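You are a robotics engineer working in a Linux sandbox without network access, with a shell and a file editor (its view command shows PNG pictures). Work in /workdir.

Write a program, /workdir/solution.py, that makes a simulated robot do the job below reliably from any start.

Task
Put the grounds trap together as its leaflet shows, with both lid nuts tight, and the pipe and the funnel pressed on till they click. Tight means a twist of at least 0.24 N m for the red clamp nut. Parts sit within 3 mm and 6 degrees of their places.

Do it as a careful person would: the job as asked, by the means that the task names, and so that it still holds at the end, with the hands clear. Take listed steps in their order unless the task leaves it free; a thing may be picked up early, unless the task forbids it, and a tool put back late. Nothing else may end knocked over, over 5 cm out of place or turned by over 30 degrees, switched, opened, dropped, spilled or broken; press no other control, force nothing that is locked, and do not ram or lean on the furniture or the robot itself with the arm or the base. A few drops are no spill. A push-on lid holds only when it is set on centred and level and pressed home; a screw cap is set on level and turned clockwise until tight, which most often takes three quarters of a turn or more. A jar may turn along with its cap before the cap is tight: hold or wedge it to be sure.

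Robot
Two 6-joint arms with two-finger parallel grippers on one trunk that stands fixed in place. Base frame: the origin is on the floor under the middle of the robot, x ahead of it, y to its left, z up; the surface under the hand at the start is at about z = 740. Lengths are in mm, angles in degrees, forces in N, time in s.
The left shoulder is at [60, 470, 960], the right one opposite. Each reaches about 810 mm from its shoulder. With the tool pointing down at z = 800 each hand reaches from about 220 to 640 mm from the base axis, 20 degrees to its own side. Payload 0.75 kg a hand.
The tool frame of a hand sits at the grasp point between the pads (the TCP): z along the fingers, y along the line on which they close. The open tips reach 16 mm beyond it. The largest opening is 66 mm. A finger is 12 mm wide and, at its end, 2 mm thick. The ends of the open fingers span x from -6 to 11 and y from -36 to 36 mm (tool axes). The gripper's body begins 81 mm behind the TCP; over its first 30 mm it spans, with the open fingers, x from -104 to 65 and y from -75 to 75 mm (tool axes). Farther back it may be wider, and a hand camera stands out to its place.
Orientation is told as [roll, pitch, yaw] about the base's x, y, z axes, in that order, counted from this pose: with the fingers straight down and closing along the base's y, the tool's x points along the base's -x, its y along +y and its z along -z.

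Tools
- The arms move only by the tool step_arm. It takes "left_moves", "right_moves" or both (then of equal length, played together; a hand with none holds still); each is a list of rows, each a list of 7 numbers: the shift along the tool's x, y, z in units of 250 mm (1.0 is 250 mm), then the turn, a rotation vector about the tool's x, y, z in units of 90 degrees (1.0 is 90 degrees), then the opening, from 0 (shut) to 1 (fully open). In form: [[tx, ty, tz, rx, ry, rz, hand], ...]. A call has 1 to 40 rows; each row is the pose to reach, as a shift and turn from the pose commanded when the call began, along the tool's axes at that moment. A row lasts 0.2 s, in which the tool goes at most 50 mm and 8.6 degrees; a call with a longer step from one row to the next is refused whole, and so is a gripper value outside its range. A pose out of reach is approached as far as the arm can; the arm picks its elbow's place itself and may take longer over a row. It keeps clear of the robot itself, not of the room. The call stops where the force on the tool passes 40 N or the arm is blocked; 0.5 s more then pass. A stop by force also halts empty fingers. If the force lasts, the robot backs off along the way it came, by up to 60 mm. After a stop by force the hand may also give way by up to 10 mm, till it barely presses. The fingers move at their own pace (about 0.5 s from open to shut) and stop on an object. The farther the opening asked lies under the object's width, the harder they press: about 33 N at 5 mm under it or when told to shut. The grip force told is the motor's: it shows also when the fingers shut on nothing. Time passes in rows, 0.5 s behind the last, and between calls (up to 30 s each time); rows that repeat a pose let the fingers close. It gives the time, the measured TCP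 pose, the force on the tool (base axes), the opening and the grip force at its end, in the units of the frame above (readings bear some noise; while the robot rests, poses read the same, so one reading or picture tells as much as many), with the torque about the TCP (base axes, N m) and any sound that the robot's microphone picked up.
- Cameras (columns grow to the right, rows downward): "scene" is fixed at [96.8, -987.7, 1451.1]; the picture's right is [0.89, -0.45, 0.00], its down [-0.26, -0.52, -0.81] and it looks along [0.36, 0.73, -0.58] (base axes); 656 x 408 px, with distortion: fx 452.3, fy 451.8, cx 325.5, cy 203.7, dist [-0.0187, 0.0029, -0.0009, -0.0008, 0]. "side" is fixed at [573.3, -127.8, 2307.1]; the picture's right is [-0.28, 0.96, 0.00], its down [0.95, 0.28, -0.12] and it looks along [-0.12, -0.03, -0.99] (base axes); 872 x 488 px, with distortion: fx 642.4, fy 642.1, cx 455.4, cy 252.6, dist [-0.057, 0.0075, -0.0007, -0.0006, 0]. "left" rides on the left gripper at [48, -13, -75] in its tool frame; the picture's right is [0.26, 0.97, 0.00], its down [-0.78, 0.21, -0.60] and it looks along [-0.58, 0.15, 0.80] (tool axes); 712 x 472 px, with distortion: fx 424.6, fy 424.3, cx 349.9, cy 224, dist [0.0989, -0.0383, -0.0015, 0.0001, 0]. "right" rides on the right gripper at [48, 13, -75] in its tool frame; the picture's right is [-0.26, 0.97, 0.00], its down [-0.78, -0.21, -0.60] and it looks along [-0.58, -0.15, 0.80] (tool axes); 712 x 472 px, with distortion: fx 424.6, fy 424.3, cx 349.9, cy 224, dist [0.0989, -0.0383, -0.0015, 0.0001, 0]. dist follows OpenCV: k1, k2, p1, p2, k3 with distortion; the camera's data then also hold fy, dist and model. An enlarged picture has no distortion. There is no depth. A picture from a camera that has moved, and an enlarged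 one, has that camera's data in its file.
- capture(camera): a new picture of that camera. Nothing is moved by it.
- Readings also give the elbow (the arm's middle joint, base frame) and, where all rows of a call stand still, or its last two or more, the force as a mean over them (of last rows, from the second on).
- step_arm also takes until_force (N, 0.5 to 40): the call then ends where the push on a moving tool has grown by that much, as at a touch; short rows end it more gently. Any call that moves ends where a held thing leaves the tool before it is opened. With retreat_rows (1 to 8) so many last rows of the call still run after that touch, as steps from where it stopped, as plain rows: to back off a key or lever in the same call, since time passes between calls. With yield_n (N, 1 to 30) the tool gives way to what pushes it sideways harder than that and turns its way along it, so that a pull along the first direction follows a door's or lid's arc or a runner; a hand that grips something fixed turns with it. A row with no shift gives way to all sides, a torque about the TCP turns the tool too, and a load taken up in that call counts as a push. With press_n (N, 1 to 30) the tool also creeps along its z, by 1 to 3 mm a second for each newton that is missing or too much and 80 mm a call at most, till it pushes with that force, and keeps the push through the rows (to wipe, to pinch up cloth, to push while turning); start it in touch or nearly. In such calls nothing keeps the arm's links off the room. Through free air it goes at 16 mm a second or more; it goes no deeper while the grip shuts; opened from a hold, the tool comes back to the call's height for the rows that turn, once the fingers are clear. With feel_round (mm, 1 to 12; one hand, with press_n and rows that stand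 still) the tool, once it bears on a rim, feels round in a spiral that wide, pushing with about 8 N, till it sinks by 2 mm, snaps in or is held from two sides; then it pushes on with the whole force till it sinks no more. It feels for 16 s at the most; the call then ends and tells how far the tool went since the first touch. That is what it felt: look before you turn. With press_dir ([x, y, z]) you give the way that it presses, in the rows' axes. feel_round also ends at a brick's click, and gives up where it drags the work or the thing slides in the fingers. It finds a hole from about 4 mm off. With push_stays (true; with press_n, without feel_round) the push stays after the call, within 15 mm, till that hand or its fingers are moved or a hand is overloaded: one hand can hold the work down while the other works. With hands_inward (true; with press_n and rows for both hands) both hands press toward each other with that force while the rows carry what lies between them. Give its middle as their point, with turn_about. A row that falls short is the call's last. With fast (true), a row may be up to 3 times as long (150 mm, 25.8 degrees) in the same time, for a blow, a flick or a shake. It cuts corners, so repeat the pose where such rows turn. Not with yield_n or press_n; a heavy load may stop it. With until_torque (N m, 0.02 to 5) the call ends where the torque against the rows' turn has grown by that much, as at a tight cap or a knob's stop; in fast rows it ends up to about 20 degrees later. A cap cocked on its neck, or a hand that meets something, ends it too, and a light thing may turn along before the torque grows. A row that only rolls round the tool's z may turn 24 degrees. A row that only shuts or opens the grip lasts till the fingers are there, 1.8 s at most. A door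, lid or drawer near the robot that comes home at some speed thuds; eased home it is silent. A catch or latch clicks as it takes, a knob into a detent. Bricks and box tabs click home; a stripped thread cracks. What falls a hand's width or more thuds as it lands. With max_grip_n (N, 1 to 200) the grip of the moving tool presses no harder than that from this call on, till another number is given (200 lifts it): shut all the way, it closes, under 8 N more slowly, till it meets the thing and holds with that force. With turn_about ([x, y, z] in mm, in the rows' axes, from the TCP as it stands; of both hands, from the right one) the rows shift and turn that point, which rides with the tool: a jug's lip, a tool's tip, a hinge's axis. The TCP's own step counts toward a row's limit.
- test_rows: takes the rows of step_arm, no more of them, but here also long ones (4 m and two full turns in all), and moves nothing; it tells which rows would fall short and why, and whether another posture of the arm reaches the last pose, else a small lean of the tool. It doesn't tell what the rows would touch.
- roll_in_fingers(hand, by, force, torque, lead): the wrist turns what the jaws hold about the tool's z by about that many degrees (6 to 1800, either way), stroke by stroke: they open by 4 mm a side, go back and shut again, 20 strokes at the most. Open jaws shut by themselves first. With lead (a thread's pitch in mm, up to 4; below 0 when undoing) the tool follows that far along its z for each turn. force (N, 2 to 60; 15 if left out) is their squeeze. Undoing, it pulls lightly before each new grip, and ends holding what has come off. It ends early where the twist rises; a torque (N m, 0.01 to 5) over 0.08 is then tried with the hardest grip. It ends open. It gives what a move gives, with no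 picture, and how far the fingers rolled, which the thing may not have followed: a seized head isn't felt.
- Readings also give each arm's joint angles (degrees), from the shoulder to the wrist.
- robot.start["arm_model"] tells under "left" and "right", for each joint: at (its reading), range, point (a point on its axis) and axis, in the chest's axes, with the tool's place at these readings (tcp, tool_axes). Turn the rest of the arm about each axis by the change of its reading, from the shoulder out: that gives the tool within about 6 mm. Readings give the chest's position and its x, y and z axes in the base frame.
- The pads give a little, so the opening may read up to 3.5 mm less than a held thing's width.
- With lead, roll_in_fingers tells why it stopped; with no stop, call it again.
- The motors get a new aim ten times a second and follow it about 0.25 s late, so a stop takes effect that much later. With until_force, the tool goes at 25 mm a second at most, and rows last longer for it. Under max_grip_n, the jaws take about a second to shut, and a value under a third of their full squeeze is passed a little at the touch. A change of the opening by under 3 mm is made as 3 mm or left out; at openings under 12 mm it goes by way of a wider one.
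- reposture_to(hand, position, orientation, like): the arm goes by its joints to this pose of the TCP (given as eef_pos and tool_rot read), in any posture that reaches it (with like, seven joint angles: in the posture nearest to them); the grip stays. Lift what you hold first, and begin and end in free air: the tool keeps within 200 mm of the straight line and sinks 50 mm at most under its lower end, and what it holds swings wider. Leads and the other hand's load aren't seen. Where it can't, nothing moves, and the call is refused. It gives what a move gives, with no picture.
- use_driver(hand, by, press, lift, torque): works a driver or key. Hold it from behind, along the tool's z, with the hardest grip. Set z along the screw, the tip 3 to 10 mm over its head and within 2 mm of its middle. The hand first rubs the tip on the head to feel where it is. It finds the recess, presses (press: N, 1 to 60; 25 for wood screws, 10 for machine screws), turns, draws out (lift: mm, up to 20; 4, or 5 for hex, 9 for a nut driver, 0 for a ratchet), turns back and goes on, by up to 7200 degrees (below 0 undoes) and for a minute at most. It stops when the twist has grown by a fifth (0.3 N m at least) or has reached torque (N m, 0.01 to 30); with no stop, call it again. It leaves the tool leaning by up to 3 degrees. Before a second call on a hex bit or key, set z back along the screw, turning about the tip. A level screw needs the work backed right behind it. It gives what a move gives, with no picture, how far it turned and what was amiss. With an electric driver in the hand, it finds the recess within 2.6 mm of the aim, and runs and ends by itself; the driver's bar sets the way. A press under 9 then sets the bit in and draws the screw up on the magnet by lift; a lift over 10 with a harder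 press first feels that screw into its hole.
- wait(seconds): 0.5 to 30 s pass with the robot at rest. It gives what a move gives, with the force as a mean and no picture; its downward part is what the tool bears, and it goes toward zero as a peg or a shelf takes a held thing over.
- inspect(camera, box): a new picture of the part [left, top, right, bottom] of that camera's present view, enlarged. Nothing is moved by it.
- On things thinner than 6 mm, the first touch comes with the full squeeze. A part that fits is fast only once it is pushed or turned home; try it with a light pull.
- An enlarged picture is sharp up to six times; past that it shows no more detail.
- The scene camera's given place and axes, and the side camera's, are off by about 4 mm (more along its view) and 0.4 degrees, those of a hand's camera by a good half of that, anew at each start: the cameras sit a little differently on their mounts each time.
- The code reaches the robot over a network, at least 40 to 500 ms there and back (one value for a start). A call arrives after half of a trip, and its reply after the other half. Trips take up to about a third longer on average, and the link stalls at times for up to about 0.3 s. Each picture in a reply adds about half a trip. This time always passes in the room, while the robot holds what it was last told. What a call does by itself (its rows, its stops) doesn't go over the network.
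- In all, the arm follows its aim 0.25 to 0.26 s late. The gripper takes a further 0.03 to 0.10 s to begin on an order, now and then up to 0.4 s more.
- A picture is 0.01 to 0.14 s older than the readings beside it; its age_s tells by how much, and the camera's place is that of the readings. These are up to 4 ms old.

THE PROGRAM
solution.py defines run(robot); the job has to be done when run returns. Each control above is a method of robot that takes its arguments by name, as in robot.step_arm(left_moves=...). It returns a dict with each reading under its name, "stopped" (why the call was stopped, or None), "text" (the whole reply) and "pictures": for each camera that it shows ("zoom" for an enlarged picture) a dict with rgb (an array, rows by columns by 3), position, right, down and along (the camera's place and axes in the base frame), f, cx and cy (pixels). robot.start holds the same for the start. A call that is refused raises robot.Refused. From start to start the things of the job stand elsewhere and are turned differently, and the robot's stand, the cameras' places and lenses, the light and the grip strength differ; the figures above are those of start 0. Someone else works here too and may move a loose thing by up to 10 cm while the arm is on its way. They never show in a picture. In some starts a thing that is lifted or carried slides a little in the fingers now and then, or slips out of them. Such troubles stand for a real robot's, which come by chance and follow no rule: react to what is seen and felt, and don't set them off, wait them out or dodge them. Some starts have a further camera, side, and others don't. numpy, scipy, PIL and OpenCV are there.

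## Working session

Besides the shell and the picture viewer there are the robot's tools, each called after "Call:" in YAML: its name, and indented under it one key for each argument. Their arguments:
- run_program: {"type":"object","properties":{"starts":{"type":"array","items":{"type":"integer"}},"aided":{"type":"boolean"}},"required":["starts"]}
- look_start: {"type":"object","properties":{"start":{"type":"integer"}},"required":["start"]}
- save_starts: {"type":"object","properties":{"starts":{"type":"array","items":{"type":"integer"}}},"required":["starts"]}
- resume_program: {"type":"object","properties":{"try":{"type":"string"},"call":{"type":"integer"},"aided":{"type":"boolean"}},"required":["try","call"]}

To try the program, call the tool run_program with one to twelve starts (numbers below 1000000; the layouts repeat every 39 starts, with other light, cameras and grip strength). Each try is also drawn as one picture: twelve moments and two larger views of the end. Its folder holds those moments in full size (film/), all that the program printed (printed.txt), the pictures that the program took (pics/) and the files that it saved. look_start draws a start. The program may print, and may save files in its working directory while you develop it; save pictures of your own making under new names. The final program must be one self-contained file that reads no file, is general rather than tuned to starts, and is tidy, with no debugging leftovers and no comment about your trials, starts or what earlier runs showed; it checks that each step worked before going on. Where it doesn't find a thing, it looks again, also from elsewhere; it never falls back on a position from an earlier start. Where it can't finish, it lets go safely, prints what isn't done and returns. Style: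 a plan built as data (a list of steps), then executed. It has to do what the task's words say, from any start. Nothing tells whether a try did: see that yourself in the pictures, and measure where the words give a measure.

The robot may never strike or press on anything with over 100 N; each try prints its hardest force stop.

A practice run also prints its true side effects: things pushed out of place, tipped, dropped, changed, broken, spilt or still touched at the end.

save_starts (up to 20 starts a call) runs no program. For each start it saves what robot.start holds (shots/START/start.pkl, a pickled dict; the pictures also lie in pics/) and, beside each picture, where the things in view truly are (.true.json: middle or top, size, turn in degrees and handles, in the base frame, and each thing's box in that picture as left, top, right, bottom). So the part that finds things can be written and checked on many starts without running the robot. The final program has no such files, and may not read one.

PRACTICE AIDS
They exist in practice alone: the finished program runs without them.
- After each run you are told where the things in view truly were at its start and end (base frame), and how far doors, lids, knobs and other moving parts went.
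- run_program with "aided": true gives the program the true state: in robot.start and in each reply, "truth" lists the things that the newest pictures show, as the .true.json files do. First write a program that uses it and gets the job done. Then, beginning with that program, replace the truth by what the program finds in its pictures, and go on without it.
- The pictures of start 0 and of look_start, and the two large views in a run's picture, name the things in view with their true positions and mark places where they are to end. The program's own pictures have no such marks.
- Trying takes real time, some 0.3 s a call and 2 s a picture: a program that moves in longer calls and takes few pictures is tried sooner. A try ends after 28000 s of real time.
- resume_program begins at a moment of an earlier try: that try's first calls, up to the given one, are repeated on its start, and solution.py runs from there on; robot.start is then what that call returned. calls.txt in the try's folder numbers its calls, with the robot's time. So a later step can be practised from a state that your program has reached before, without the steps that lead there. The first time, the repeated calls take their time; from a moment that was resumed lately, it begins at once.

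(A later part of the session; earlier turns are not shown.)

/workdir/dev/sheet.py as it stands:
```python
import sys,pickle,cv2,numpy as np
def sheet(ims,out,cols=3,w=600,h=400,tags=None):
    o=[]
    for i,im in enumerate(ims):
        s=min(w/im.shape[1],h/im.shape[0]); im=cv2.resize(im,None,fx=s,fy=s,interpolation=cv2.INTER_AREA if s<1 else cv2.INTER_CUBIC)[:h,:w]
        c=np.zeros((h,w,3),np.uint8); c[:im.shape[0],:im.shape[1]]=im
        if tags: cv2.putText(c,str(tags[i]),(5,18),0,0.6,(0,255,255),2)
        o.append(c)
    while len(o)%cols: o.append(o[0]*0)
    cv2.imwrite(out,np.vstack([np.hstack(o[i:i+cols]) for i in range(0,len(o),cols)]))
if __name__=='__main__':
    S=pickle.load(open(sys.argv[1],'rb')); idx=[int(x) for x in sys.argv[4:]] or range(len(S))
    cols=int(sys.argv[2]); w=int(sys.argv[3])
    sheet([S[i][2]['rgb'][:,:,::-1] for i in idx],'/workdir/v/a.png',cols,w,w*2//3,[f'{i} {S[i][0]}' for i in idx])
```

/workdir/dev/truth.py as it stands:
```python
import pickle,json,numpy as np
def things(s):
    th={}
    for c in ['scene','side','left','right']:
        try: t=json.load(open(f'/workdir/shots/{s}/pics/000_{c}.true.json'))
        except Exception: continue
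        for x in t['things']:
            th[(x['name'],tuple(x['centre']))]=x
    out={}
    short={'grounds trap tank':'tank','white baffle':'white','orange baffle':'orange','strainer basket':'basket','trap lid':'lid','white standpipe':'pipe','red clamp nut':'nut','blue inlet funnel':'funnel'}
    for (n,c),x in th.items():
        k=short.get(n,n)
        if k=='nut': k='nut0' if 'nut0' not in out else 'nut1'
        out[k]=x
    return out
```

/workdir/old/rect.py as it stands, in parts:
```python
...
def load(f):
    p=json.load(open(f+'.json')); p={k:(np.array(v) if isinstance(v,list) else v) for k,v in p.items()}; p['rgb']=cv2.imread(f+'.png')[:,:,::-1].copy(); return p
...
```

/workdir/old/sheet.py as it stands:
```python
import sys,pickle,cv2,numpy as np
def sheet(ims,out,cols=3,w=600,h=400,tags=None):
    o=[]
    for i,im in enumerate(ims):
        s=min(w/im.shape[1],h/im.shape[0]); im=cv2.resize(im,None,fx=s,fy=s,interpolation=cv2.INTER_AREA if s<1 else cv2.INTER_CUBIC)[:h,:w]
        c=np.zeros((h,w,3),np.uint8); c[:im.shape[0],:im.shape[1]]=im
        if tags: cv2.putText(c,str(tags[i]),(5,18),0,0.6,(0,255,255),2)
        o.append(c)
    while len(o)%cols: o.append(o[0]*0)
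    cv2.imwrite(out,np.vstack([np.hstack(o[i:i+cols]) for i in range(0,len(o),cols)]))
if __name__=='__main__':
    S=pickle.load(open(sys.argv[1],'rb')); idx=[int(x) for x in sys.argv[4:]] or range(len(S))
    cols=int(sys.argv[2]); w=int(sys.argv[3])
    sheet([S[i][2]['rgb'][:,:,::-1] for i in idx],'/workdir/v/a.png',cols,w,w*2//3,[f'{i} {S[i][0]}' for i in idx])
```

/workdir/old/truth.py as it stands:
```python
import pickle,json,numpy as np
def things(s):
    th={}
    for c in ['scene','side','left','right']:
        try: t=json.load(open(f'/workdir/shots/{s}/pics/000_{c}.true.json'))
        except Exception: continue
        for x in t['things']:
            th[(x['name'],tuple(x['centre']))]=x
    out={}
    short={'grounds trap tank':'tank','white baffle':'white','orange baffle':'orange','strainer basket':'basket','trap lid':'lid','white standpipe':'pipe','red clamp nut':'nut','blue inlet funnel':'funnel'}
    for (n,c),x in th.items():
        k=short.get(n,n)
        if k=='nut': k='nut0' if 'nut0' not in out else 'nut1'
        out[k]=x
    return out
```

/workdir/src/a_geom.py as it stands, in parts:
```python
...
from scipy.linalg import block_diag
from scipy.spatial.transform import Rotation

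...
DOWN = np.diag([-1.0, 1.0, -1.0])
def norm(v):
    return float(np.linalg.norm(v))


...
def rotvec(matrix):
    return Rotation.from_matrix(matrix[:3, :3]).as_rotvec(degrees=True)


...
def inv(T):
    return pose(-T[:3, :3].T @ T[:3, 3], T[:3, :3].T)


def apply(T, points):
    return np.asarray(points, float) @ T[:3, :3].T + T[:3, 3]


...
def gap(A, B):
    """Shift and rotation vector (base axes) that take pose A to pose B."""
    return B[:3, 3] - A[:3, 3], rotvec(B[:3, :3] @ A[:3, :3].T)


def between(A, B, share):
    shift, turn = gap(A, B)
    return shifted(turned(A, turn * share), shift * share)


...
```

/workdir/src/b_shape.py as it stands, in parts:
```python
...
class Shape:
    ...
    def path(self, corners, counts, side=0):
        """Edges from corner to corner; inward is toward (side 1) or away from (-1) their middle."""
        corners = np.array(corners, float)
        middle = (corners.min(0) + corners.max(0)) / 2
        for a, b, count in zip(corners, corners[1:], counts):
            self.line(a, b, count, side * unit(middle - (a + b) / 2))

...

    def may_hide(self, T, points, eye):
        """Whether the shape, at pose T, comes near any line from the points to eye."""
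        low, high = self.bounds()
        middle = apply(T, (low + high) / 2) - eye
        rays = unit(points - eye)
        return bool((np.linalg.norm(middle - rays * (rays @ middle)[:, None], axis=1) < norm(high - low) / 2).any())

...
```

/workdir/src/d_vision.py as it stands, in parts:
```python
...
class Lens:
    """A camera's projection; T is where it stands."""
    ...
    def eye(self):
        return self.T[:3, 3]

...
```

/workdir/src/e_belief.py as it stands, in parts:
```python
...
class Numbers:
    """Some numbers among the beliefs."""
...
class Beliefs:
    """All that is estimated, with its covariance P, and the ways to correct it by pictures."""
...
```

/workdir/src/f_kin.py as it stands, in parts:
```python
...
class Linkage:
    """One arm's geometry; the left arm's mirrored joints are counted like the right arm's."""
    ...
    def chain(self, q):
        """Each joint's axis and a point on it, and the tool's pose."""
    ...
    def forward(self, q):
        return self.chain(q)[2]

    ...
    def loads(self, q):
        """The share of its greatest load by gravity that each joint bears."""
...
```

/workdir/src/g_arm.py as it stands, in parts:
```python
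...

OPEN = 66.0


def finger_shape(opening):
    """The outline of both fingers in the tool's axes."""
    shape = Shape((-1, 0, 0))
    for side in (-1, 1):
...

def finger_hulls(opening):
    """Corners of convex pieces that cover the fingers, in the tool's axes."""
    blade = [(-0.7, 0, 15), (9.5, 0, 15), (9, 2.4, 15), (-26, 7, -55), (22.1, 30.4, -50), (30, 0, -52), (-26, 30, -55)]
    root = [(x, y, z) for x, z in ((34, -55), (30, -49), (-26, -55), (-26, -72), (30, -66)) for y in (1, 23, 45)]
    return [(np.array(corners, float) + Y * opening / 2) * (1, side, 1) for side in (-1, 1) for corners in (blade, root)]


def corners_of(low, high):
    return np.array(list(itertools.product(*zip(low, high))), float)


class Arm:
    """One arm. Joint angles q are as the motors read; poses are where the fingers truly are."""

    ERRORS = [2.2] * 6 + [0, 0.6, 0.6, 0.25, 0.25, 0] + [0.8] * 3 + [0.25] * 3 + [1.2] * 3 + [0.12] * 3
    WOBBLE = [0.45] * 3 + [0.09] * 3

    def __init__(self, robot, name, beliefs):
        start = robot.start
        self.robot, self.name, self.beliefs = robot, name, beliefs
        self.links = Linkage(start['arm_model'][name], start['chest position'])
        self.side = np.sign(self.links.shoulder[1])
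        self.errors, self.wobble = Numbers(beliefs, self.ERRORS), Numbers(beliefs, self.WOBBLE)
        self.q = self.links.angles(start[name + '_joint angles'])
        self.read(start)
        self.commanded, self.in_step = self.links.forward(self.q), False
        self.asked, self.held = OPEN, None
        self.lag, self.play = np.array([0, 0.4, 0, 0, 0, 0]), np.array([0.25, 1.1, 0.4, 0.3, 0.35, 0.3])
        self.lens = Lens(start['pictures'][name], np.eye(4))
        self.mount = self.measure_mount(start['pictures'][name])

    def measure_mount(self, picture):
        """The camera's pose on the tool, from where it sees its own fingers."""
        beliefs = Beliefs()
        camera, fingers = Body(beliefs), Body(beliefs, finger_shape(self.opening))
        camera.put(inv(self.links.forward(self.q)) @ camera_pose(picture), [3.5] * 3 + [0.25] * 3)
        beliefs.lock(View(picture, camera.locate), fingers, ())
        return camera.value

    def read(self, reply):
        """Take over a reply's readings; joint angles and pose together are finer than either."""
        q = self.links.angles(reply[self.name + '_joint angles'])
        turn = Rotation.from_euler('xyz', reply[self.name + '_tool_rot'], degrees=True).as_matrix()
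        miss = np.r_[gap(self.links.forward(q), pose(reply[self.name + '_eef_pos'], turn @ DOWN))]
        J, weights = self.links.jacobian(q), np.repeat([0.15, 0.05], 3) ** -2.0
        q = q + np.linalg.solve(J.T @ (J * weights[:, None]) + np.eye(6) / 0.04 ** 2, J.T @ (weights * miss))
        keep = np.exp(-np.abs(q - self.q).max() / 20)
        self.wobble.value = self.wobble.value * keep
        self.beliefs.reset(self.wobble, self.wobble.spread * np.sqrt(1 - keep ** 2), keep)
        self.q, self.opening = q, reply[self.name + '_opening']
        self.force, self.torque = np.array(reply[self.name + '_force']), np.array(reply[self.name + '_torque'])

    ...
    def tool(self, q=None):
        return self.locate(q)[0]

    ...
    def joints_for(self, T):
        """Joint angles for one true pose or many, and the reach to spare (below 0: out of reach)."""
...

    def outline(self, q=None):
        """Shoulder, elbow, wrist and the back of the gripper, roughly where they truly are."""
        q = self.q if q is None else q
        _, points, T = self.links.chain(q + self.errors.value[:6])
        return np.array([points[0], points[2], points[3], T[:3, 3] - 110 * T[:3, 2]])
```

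View /workdir/v/a.png

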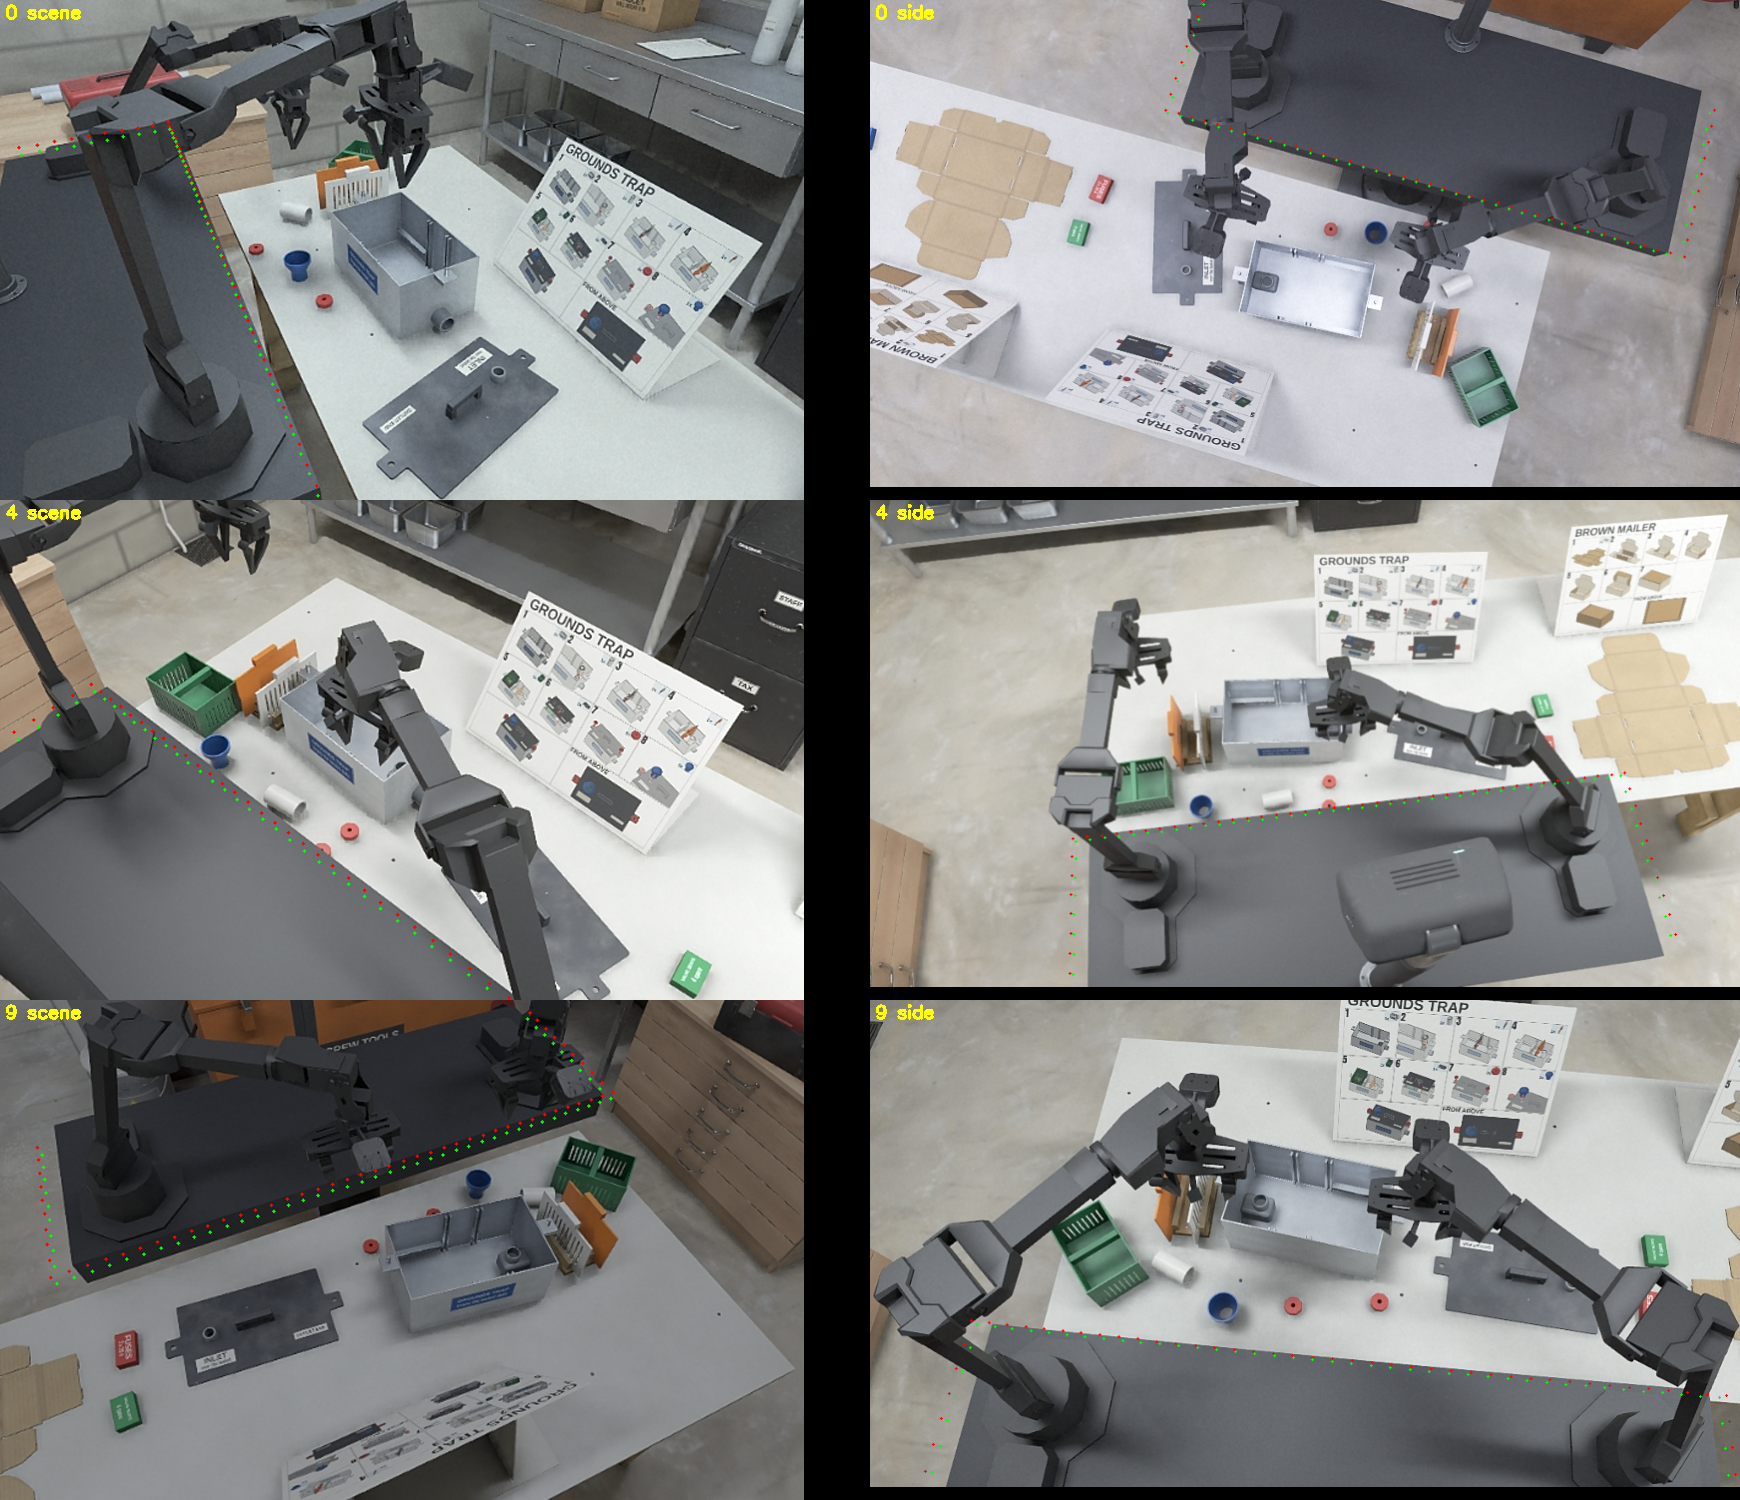

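```bash
cd /workdir && python3 - <<'E'
import sys; sys.path.insert(0,'dev')
from lib import *
log=pickle.load(open('runs/010_start0/log.pkl','rb'))
st=pickle.load(open('shots/0/start.pkl','rb')); k=Linkage(st['arm_model']['right'],st['chest position'])
print(k.low,k.high,k.crook)
rows=[l for l in log if l[5]>0]
for j in range(6):
    A=[];b=[]
    for q0,q,qr,lag,play,hold,relax,F in rows:
        way=np.clip((q-q0)/0.1,-1,1)[j]
        if abs(way)<1: continue
        aim=(q-lag+play*np.clip((q-q0)/0.1,-1,1))[j]; L=k.loads(q)[j]
        A.append([1,L,-way,-way*abs(L)]); b.append(qr[j]-aim)
    A=np.array(A);b=np.array(b); c=np.linalg.solve(A.T@A+0.01*np.eye(4),A.T@b); print(j,len(b),c,np.std(A@c-b).round(3),A[:,1].min().round(2),A[:,1].max().round(2))
d=pickle.load(open('runs/009_start0/cal.pkl','rb'))
for n,c,p in d['zoom'][:4]: print(n,c,p['rgb'].shape,p['f'],p['cx'],p['cy'],list(p))
E
grep -h -m3 -A12 "touch" runs/010_start0/printed.txt | cut -c1-900 | head -20; head -5 runs/010_start0/calls.txt | cut -c1-200; ls runs/010_start0
```

```text
[-175. -104.    2. -175. -105. -175.] [175.  70. 178. 175. 126. 175.] 11.22078429589475
touch 204.5 stopped in row 8 (right hand): the force on the tool changed by as much as was asked; the commanded pose now lies on the row's line, as far along as the tool got pos [ 262.6 -299.3  757.1] err [  2.4   0.8 -23.6  -0.3  -0.5   0.2] F [0.3 0.9 6.4]
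time: 204.5
left_eef_pos: [239.7, 540.9, 1201.8]
left_tool_r ... .12, -0.03, 0.01]
right_opening: 0.0
right_grasp_force: 25.4
right_joint angles: [40.4, 16.4, 0.0, 139.7, -0.8, 23.5, 40.9]
right_elbow: [168.0, -378.0, 1231.0]
right joints allow a turn about the tool's z of: [130.0, -210.0]
chest position: [-0.1, 0.4, 960.1]
chest axes: [[1.0, 0.0, 0.0001], [0.0, 1.0, -0.0001], [-0.0001, 0.0001, 1.0]]
stopped in row 8 (right hand): the force on the tool changed by as much as was asked; the commanded pose now lies on the row's line, as far along as the tool got ['stopped', 'text', 'time', 'left_eef_pos', 'left_tool_rot', 'left_force', 'left_torque', 'left_opening', 'left_grasp_force', 'left_joint angles', 'left_elbow', 'right_eef_pos', 'right_tool_rot', 'right_force', 'right_torque', 'right_opening', 'right_grasp_force', 'right_joint angles', 'right_elbow', "right joints allow a turn about the tool's z of", 'chest position', 'chest axes', 'stopped in row 8 (right hand)', 'truth', 'pictures']
zero 205.8 None pos [ 262.6 -299.2  757.1] err [  2.3   0.9 -23.6  -0.3  -0.4   0.1] F [-1.5  0.5  0.9]
1 9.0 s step_arm
2 16.8 s step_arm
3 20.9 s step_arm
4 22.5 s step_arm
5 24.0 s step_arm
calls.txt
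film
film.png
log.pkl
pics
printed.txt
solution.pyTraceback (most recent call last):
  File "<stdin>", line 6, in <module>
IndexError: string index out of range
```

```bash
cd /workdir && python3 - <<'E'
import sys; sys.path.insert(0,'dev')
from lib import *
log=pickle.load(open('runs/010_start0/log.pkl','rb'))['log']
st=pickle.load(open('shots/0/start.pkl','rb')); k=Linkage(st['arm_model']['right'],st['chest position'])
rows=[l for l in log if l[5]>0]
for j in range(6):
    A=[];b=[]
    for q0,q,qr,lag,play,hold,relax,F in rows:
        way=np.clip((q-q0)/0.1,-1,1)[j]
        if abs(way)<1: continue
        aim=(q-lag+play*np.clip((q-q0)/0.1,-1,1))[j]; L=k.loads(q)[j]
        A.append([1,L,-way,-way*abs(L)]); b.append(qr[j]-aim)
    A=np.array(A);b=np.array(b); c=np.linalg.solve(A.T@A+0.01*np.eye(4),A.T@b); print(j,len(b),c,np.std(A@c-b).round(3),A[:,1].min().round(2),A[:,1].max().round(2))
d=pickle.load(open('runs/009_start0/cal.pkl','rb'))
for n,c,p in d['zoom'][:4]: print(n,c,p['rgb'].shape,p['f'],p['cx'],p['cy'],list(p))
E
grep -A8 "^press" runs/010_start0/printed.txt | cut -c1-600 | head -20; grep -A3 -B1 "^push" runs/010_start0/printed.txt | cut -c1-330 | head -12;  grep -n "inspect" -B6 -A3 runs/009_start0/solution.py | tail -30
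```

```text
0 28 [0.2  0.   0.24 0.  ] 0.086 0.0 0.0
1 41 [-0.73  2.24  0.76  0.63] 0.162 0.38 0.85
2 51 [ 3.48 -3.68  1.93 -1.48] 0.251 0.97 1.0
3 29 [-0.4   0.    0.23  0.  ] 0.157 0.0 0.0
4 48 [ 0.14 -0.    0.17 -0.  ] 0.215 -0.0 0.0
5 39 [0.22 0.   0.24 0.  ] 0.158 0.0 0.0
grounds trap tank scene (412, 656, 3) 1796.4 335.6 204.4 ['position', 'right', 'down', 'along', 'f', 'cx', 'cy', 'age_s', 'rgb']
trap lid scene (412, 656, 3) 1475.5 161.7 -179.4 ['position', 'right', 'down', 'along', 'f', 'cx', 'cy', 'age_s', 'rgb']
orange baffle scene (412, 656, 3) 3489.5 667.4 678.7 ['position', 'right', 'down', 'along', 'f', 'cx', 'cy', 'age_s', 'rgb']
blue inlet funnel scene (412, 656, 3) 3790.9 1044.8 123.0 ['position', 'right', 'down', 'along', 'f', 'cx', 'cy', 'age_s', 'rgb']
press 224.8 stopped in row 11 (right hand): the force on the tool passed its limit at 53 N (the readings are from after the stop); the commanded pose is now the measured one pos [ 261.8 -299.   757.2] err [ 0.1  0.2 -7.   0.3 -0.1  0.7] F [0.6 1.4 5.2]
elbow: [167.8, -379.2, 1230.8]
right joints allow a turn about the tool's z of: [130.0, -210.0]
chest position: [-0.0, 0.4, 960.1]
chest axes: [[1.0, 0.0, 0.0], [0.0, 1.0, -0.0001], [0.0, 0.0001, 1.0]]
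stops so far: 4, the hardest at 62 N
stopped in row 11 (right hand): the force on the tool passed its limit at 53 N (the readings are from after the stop); the commanded pose is now the measured one
zero 226.0 None pos [ 261.3 -299.5  757.2] err [-0.3 -0.3 -7.   0.2  0.1  0.7] F [ 1.5  1.3 -1.7]
up20 227.3 None pos [ 259.1 -301.1  773.9] err [-2.6 -1.9  9.7 -0.1  0.6  0.7] F [ 0.3  0.1 -2.9]
hover 212.5 None pos [ 256.7 -302.4  766.1] err [-3.5 -2.6 -4.7 -0.7  0.9  0.2] F [-0.5 -0.1 -1. ]
push 213.4 None pos [ 258.9 -301.2  765.7] err [-2.7 -2.  -0.5 -0.3  0.6  0.3] F [-0.4 -0.6  1.7]
push 214.2 None pos [ 259.  -301.2  759.9] err [-2.7 -2.  -0.3 -0.4  0.6  0.3] F [-0.4 -0.5  1. ]
push 215.2 None pos [ 259.2 -301.1  757. ] err [-2.6 -1.9  2.9 -0.3  0.6  0.3] F [-6.4 -5.6 23.7]
push 216.3 stopped in row 1 (right hand): the force on the tool passed its limit at 62 N (the readings are from after the stop); the commanded pose is now the measured one pos [ 259.4 -301.3  757.1] err [-2.4 -2.1  8.9 -0.6  0.2  0.6] F [-2.9 -6.3 22.7]
push 217.2 None pos [ 259.4 -301.1  757. ] err [-2.4 -2.  14.8 -0.2  0.5  0.7] F [-5.4 -8.1 28.3]
push 218.3 stopped in row 1 (right hand): the force on the tool passed its limit at 59 N (the readings are from after the stop); the commanded pose is now the measured one pos [ 259.3 -301.1  757.1] err [-2.6 -2.  20.9 -0.2  0.4  0.7] F [-0.6 -0.2  7.3]
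push 219.1 None pos [ 259.5 -301.   757.2] err [-2.5 -1.9 26.9 -0.1  0.4  0.7] F [-5.1 -7.1 24.3]
push 220.3 stopped in row 1 (right hand): the force on the tool passed its limit at 57 N (the readings are from after the stop); the commanded pose is now the measured one pos [ 259.2 -301.1  757.1] err [-2.8 -2.  32.9 -0.1  0.4  0.6] F [-0.9  0.2  6.2]
hover 221.8 None pos [ 257.4 -302.6  794.9] err [-4.2 -3.4 30.7 -0.4  0.8  0.6] F [ 0.9  0.  -1.5]
press 224.8 stopped in row 11 (right hand): the force on the tool passed its limit at 53 N (the readings are from after the stop); the commanded pose is now the measured one pos [ 261.8 -299.   757.2] err [ 0.1  0.2 -7.   0.3 -0.1  0.7] F [0.6 1.4 5.2]
elbow: [167.8, -379.2, 1230.8]
558-        if cam not in robot.start['pictures']: continue
559-        v=View(robot.start['pictures'][cam],Body(camera_pose(robot.start['pictures'][cam])))
560-        for n,size in (('grounds trap tank',400),('trap lid',400),('orange baffle',260),('blue inlet funnel',200),('white standpipe',200)):
561-            if n not in th: continue
562-            c=np.array(th[n]['centre']); uv=v.project(c); r=size/2*v.f[0]/norm(c-v.eye())
563-            box=[max(0,uv[0]-r),max(0,uv[1]-r*.62),min(v.width,uv[0]+r),min(v.height,uv[1]+r*.62)]
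564:            if box[2]-box[0]>10 and box[3]-box[1]>10: out['zoom'].append((n,cam,robot.inspect(camera=cam,box=[int(b) for b in box])['pictures']['zoom']))
565-    tank=np.array(th['grounds trap tank']['centre']); rng=np.random.default_rng(1)
566-    for h,sg in (('left',-1),('right',1)):
567-        a=arms[h]; got=0; mount=inv(tool_of(robot.start,h))@camera_pose(robot.start['pictures'][h]); poses=[]
```

```bash
cd /workdir && python3 - <<'E'
import re
s=open('src/g_arm.py').read()
head=s[:s.index('def finger_hulls')]
body=s[s.index('    def measure_mount'):s.index('    def outline')]
new=head.replace('OPEN = 66.0\n','''OPEN = 66.0


class Trouble(Exception):
    """Something didn't go as planned; the step may be tried again."""
''')+'''def corners_of(low, high):
    return np.array(list(itertools.product(*zip(low, high))), float)


def finger_hulls(opening):
    """Corners of convex pieces that cover the fingers, in the tool's axes."""
    blade = [(-0.7, 0, 15), (9.5, 0, 15), (9, 2.4, 15), (-26, 7, -55), (22.1, 30.4, -50), (30, 0, -52), (-26, 30, -55)]
    root = [(x, y, z) for x, z in ((34, -55), (30, -49), (-26, -55), (-26, -72), (30, -66)) for y in (1, 23, 45)]
    return [(np.array(corners, float) + Y * opening / 2) * (1, side, 1) for side in (-1, 1) for corners in (blade, root)]


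def body_hulls(side):
    """The same for the gripper's rail, its camera, the bracket opposite, and the wrist."""
    return [corners_of((-30, -77, -111), (35, 77, -75)), corners_of((25, -13 * side - 18, -111), (68, -13 * side + 18, -62)),
            corners_of((-106, -26, -150), (-30, 26, -81)), corners_of((-45, -50, -235), (45, 50, -111))]


def scatter(hull, spacing):
    """Points on the lines between a hull's corners, about so far apart."""
    points = np.vstack([np.linspace(a, b, int(norm(a - b) / spacing) + 2) for a, b in itertools.combinations(hull, 2)])
    outer = np.abs(points @ ConvexHull(hull).equations[:, :3].T + ConvexHull(hull).equations[:, 3]).min(1) < 0.5
    points = np.vstack([hull, points[outer]])
    return points[np.unique(np.floor(points / spacing), axis=0, return_index=True)[1]]


class Friction:
    """How far each joint comes to rest from its aim, by its load and the way it last went."""

    def __init__(self):
        self.terms = np.array([[0, 0, 0.25, 0], [0, 1, 0.75, 0.6], [0, 0, 0.45, 0],
                               [0, 0, 0.25, 0], [0, 0, 0.25, 0], [0, 0, 0.25, 0]], float)
        self.P = np.tile(np.diag([0.3, 0.5, 0.1, 0.15]) ** 2, (6, 1, 1))

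    @staticmethod
    def _features(loads, way):
        return np.stack([1 + 0 * loads, loads, -way + 0 * loads, -way * np.abs(loads)], -1)

    def offset(self, loads, way):
        return (self.terms * self._features(loads, way)).sum(-1)

    def learn(self, loads, way, error):
        features = self._features(loads, way) * (np.abs(way) >= 1)[:, None]
        self.P[:, 0, 0] += 0.06 ** 2
        spread = np.einsum('jab,jb->ja', self.P, features)
        gain = spread / ((spread * features).sum(1) + 0.16 ** 2)[:, None]
        self.terms += gain * np.clip(error, -1, 1)[:, None]
        self.P -= gain[:, :, None] * spread[:, None]


class Arm:
    """One arm. Joint angles q are as the motors read; poses are where the fingers truly are."""

    ERRORS = [2.2] * 6 + [0, 0.6, 0.6, 0.25, 0.25, 0] + [0.8] * 3 + [0.25] * 3 + [1.2] * 3 + [0.12] * 3
    WOBBLE = [0.45] * 3 + [0.09] * 3

    def __init__(self, robot, name, beliefs):
        start = robot.start
        self.robot, self.name, self.beliefs = robot, name, beliefs
        self.links, self.friction = Linkage(start['arm_model'][name], start['chest position']), Friction()
        self.side = np.sign(self.links.shoulder[1])
        self.errors, self.wobble = Numbers(beliefs, self.ERRORS), Numbers(beliefs, self.WOBBLE)
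        self.q = self.links.angles(start[name + '_joint angles'])
        self.read(start)
        self.commanded, self.in_step = self.links.forward(self.q), False
        self.asked, self.held, self.way = OPEN, None, np.zeros(6)
        self.parked = np.array([20 * self.side, -30, 90, 0, 110, 0])
        self.lens = Lens(start['pictures'][name], np.eye(4))
        self.mount = self.measure_mount(start['pictures'][name])
        self.finger_points = np.vstack([scatter(hull, 7) for hull in finger_hulls(0)[2:]])
        self.body_points = np.vstack([scatter(hull, 14) for hull in body_hulls(self.side)])

'''+body+'''    def hand_points(self, opening):
        """Points all over the hand, in the tool's axes."""
        finger = self.finger_points + Y * opening / 2
        return np.vstack([finger, finger * (1, -1, 1), self.body_points])

    def balls(self, q):
        """Centres and radii of balls that cover the arm and its hand."""
        _, points, T = self.links.chain(q + self.errors.value[:6])
        hand = [(0, 0, -15), (0, -40, -75), (0, 40, -75), (45, 0, -90), (-70, 0, -115), (0, 0, -150)]
        centres = np.vstack([np.linspace(points[0], points[2], 6), np.linspace(points[2], points[3], 6), apply(T, hand)])
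        return centres, np.array([60] * 7 + [50] * 5 + [45, 55, 55, 40, 50, 60], float)

    def send(self, aims, **options):
        """Command the aims, a row or more for each; gives the robot's reason if it stopped."""
        poses = [self.commanded]
        for aim in aims:
            last, T = poses[-1], self.links.forward(aim)
            shift, turn = gap(last, T)
            count = int(max(norm(shift) / 48, norm(turn) / 8.3)) + 1
            poses += [between(last, T, (k + 1) / count) for k in range(count)]
        while len(poses) > 1:
            steps = [inv(poses[0]) @ T for T in poses[1:41]]
            steps = list(itertools.takewhile(lambda step: norm(rotvec(step)) < 170, steps))
            rows = [np.r_[step[:3, 3] / 250, rotvec(step) / 90, self.asked / OPEN].tolist() for step in steps]
            self.read(self.robot.step_arm(**{self.name + '_moves': rows}, **options))
            self.commanded, stopped = poses[len(rows)], self.reply['stopped']
            if stopped or 'press_n' in options:
                self.commanded, self.in_step = self.links.forward(self.q), False
                if stopped and 'line' in stopped:
                    self.commanded = self._on_line(poses[:len(rows) + 1])
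                return stopped
            poses = poses[len(rows):]
        return None

    def _on_line(self, poses):
        """The pose along a commanded path that lies nearest to the measured one."""
        here = self.links.forward(self.q)[:3, 3]
        options = [between(a, b, share) for a, b in zip(poses, poses[1:]) for share in np.linspace(0, 1, 5)]
        return min(options, key=lambda T: norm(T[:3, 3] - here))

    def resync(self):
        """In free air, make the robot's commanded pose known again after a stop."""
        if not self.in_step:
            T = self.links.forward(self.q - self.friction.offset(self.links.loads(self.q), 0))
            angles = Rotation.from_matrix(T[:3, :3] @ DOWN).as_euler('xyz', degrees=True)
            self.read(self.robot.reposture_to(hand=self.name, position=T[:3, 3].tolist(), orientation=angles.tolist(),
                                              like=list(self.reply[self.name + '_joint angles'])))
            self.commanded, self.in_step = T, True

    def follow(self, path, free=True, **options):
        """Lead the joints along a path of readings. In free air, they end at ease and teach their friction."""
        aims, last = [], self.q
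        for q in path:
            moves = np.abs(q - last) > 0.02
            self.way = np.where(moves, np.clip((q - last) / 0.08, -1, 1), self.way * (last is not self.q))
            aims.append(q + self.friction.offset(self.links.loads(q), self.way) * -1)
            last = np.where(moves, q, last)
        loads = self.links.loads(path[-1])
        ease = [path[-1] - self.friction.offset(loads, 0)] * free
        stopped = self.send(aims + [aims[-1]] * 2 + ease, **options)
        if free and not stopped:
            self.friction.learn(loads, self.way, self.q - path[-1])
        return stopped

    def path_to(self, goal, step):
        """Joint angles along the straight way of the tool to a pose, about step mm apart."""
        here = self.tool()
        shift, turn = gap(here, goal)
        count = int(max(norm(shift), 5 * norm(turn)) / step) + 1
        path, spare = self.joints_for([between(here, goal, (k + 1) / count) for k in range(count)])
        if spare.min() < -25 or np.abs(np.diff(np.vstack([self.q, path]), axis=0)).max() > 60:
            raise Trouble(f'the {self.name} arm cannot reach that far')
        return path

    def move(self, goal, step=20, tolerance=np.inf, point=(0, 0, 0)):
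        """Go straight to a pose through free air, and correct till a point of the tool is within tolerance."""
        for _ in range(7):
            stopped = self.follow(self.path_to(goal, step))
            if stopped:
                raise Trouble(f'the {self.name} arm was stopped: {stopped}')
            if self.miss(goal, point) < tolerance:
                break

    def miss(self, goal, point=(0, 0, 0)):
        return norm(apply(goal, point) - apply(self.tool(), point))

    def grip(self, opening):
        """Open or shut the fingers, with the arm at rest."""
        self.asked = float(np.clip(opening, 0, OPEN))
        self.read(self.robot.step_arm(**{self.name + '_moves': [[0, 0, 0, 0, 0, 0, self.asked / OPEN]] * 2}))
'''
new=new.replace("        self.q, self.opening = q, reply[self.name + '_opening']\n","        self.q, self.reply, self.opening = q, reply, reply[self.name + '_opening']\n")
new=new.replace("aims.append(q + self.friction.offset(self.links.loads(q), self.way) * -1)","aims.append(q - self.friction.offset(self.links.loads(q), self.way))")
open('src/g_arm.py','w').write(new)
s=open('src/a_geom.py').read()
s=s.replace("from scipy.spatial.transform","from scipy.spatial import ConvexHull\nfrom scipy.spatial.transform")
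open('src/a_geom.py','w').write(s)
s=open('src/b_shape.py').read()
s=s.replace('''    def may_hide(''','''    def distances(self, points):
        """How far points lie outside the solids (below 0: inside); round ones count as filled."""
        best = np.full(len(points), np.inf)
        outs = [np.maximum(low - points, points - high) for low, high in self.boxes]
        for x, y, z0, r0, z1, r1 in self.cones:
            radius = np.interp(points[:, 2], (z0, z1), (r0, r1))
            outs.append(np.c_[np.hypot(points[:, 0] - x, points[:, 1] - y) - radius,
                              np.maximum(z0 - points[:, 2], points[:, 2] - z1)])
        for out in outs:
            best = np.minimum(best, np.linalg.norm(np.maximum(out, 0), axis=1) + np.minimum(out.max(1), 0))
        return best

    def may_hide(''')
open('src/b_shape.py','w').write(s)
E
cd dev; cat > /tmp/t.py <<'E'
from lib import *
class R: pass
r=R(); r.start=pickle.load(open('../shots/9/start.pkl','rb')); B=Beliefs(); a=Arm(r,'left',B); b=Arm(r,'right',B)
print(a.finger_points.shape,a.body_points.shape,a.mount[:3,3],b.mount[:3,3])
d=pickle.load(open('../runs/009_start9/cal.pkl','rb'))
E
python3 -c "exec(open('/tmp/t.py').read())"; cd ..; grep -n "def rack\|rack" -i old/*.py | head; python3 -c "
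import json
t=json.load(open('shots/0/pics/000_side.true.json'))
for x in t['things']: print(x)
print({k:v for k,v in t.items() if k!='things'})"
```

```text
(252, 3) (450, 3) [ 51.64 -14.46 -81.18] [ 46.99  12.54 -74.63]
{'name': 'grounds trap tank', 'centre': [491.0, -190.0, 813.0], 'size': [342.0, 170.0, 146.0], 'yaw': -86.0, 'tilt': 0, 'foot_top_z': [740.0, 886.0], 'box': [362, 240, 514, 338]}
{'name': 'white baffle', 'centre': [520.0, 97.0, 811.0], 'size': [13.0, 162.0, 119.0], 'yaw': -90.0, 'tilt': 2, 'foot_top_z': [752.0, 871.0], 'box': [542, 301, 566, 371]}
{'name': 'orange baffle', 'centre': [520.0, 153.0, 811.0], 'size': [13.0, 162.0, 119.0], 'yaw': -90.0, 'tilt': 2, 'foot_top_z': [752.0, 871.0], 'box': [563, 309, 592, 379]}
{'name': 'strainer basket', 'centre': [596.0, 265.0, 780.0], 'size': [104.0, 154.0, 80.0], 'yaw': -49.0, 'tilt': 0, 'foot_top_z': [740.0, 820.0], 'box': [576, 347, 652, 429]}
{'name': 'trap lid', 'centre': [443.0, -515.0, 758.0], 'size': [342.0, 172.0, 36.0], 'yaw': -163.0, 'tilt': 0, 'foot_top_z': [740.0, 776.0], 'box': [283, 169, 354, 306]}
{'name': 'white standpipe', 'centre': [379.0, 152.0, 759.0], 'size': [39.0, 39.0, 70.0], 'yaw': 41.0, 'tilt': 90, 'foot_top_z': [740.0, 779.0], 'box': [572, 272, 605, 299]}
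{'name': 'red clamp nut', 'centre': [329.0, -180.0, 748.0], 'size': [34.0, 34.0, 16.0], 'yaw': -131.0, 'tilt': 0, 'foot_top_z': [740.0, 756.0], 'box': [455, 223, 468, 237]}
{'name': 'red clamp nut', 'centre': [255.0, 53.0, 748.0], 'size': [34.0, 34.0, 16.0], 'yaw': 153.0, 'tilt': 0, 'foot_top_z': [740.0, 756.0], 'box': [554, 220, 568, 227]}
{'name': 'blue inlet funnel', 'centre': [313.0, -72.0, 765.0], 'size': [56.0, 56.0, 50.0], 'yaw': -119.0, 'tilt': 0, 'foot_top_z': [740.0, 790.0], 'box': [495, 221, 519, 245]}
{'time_s': 0.0}
```

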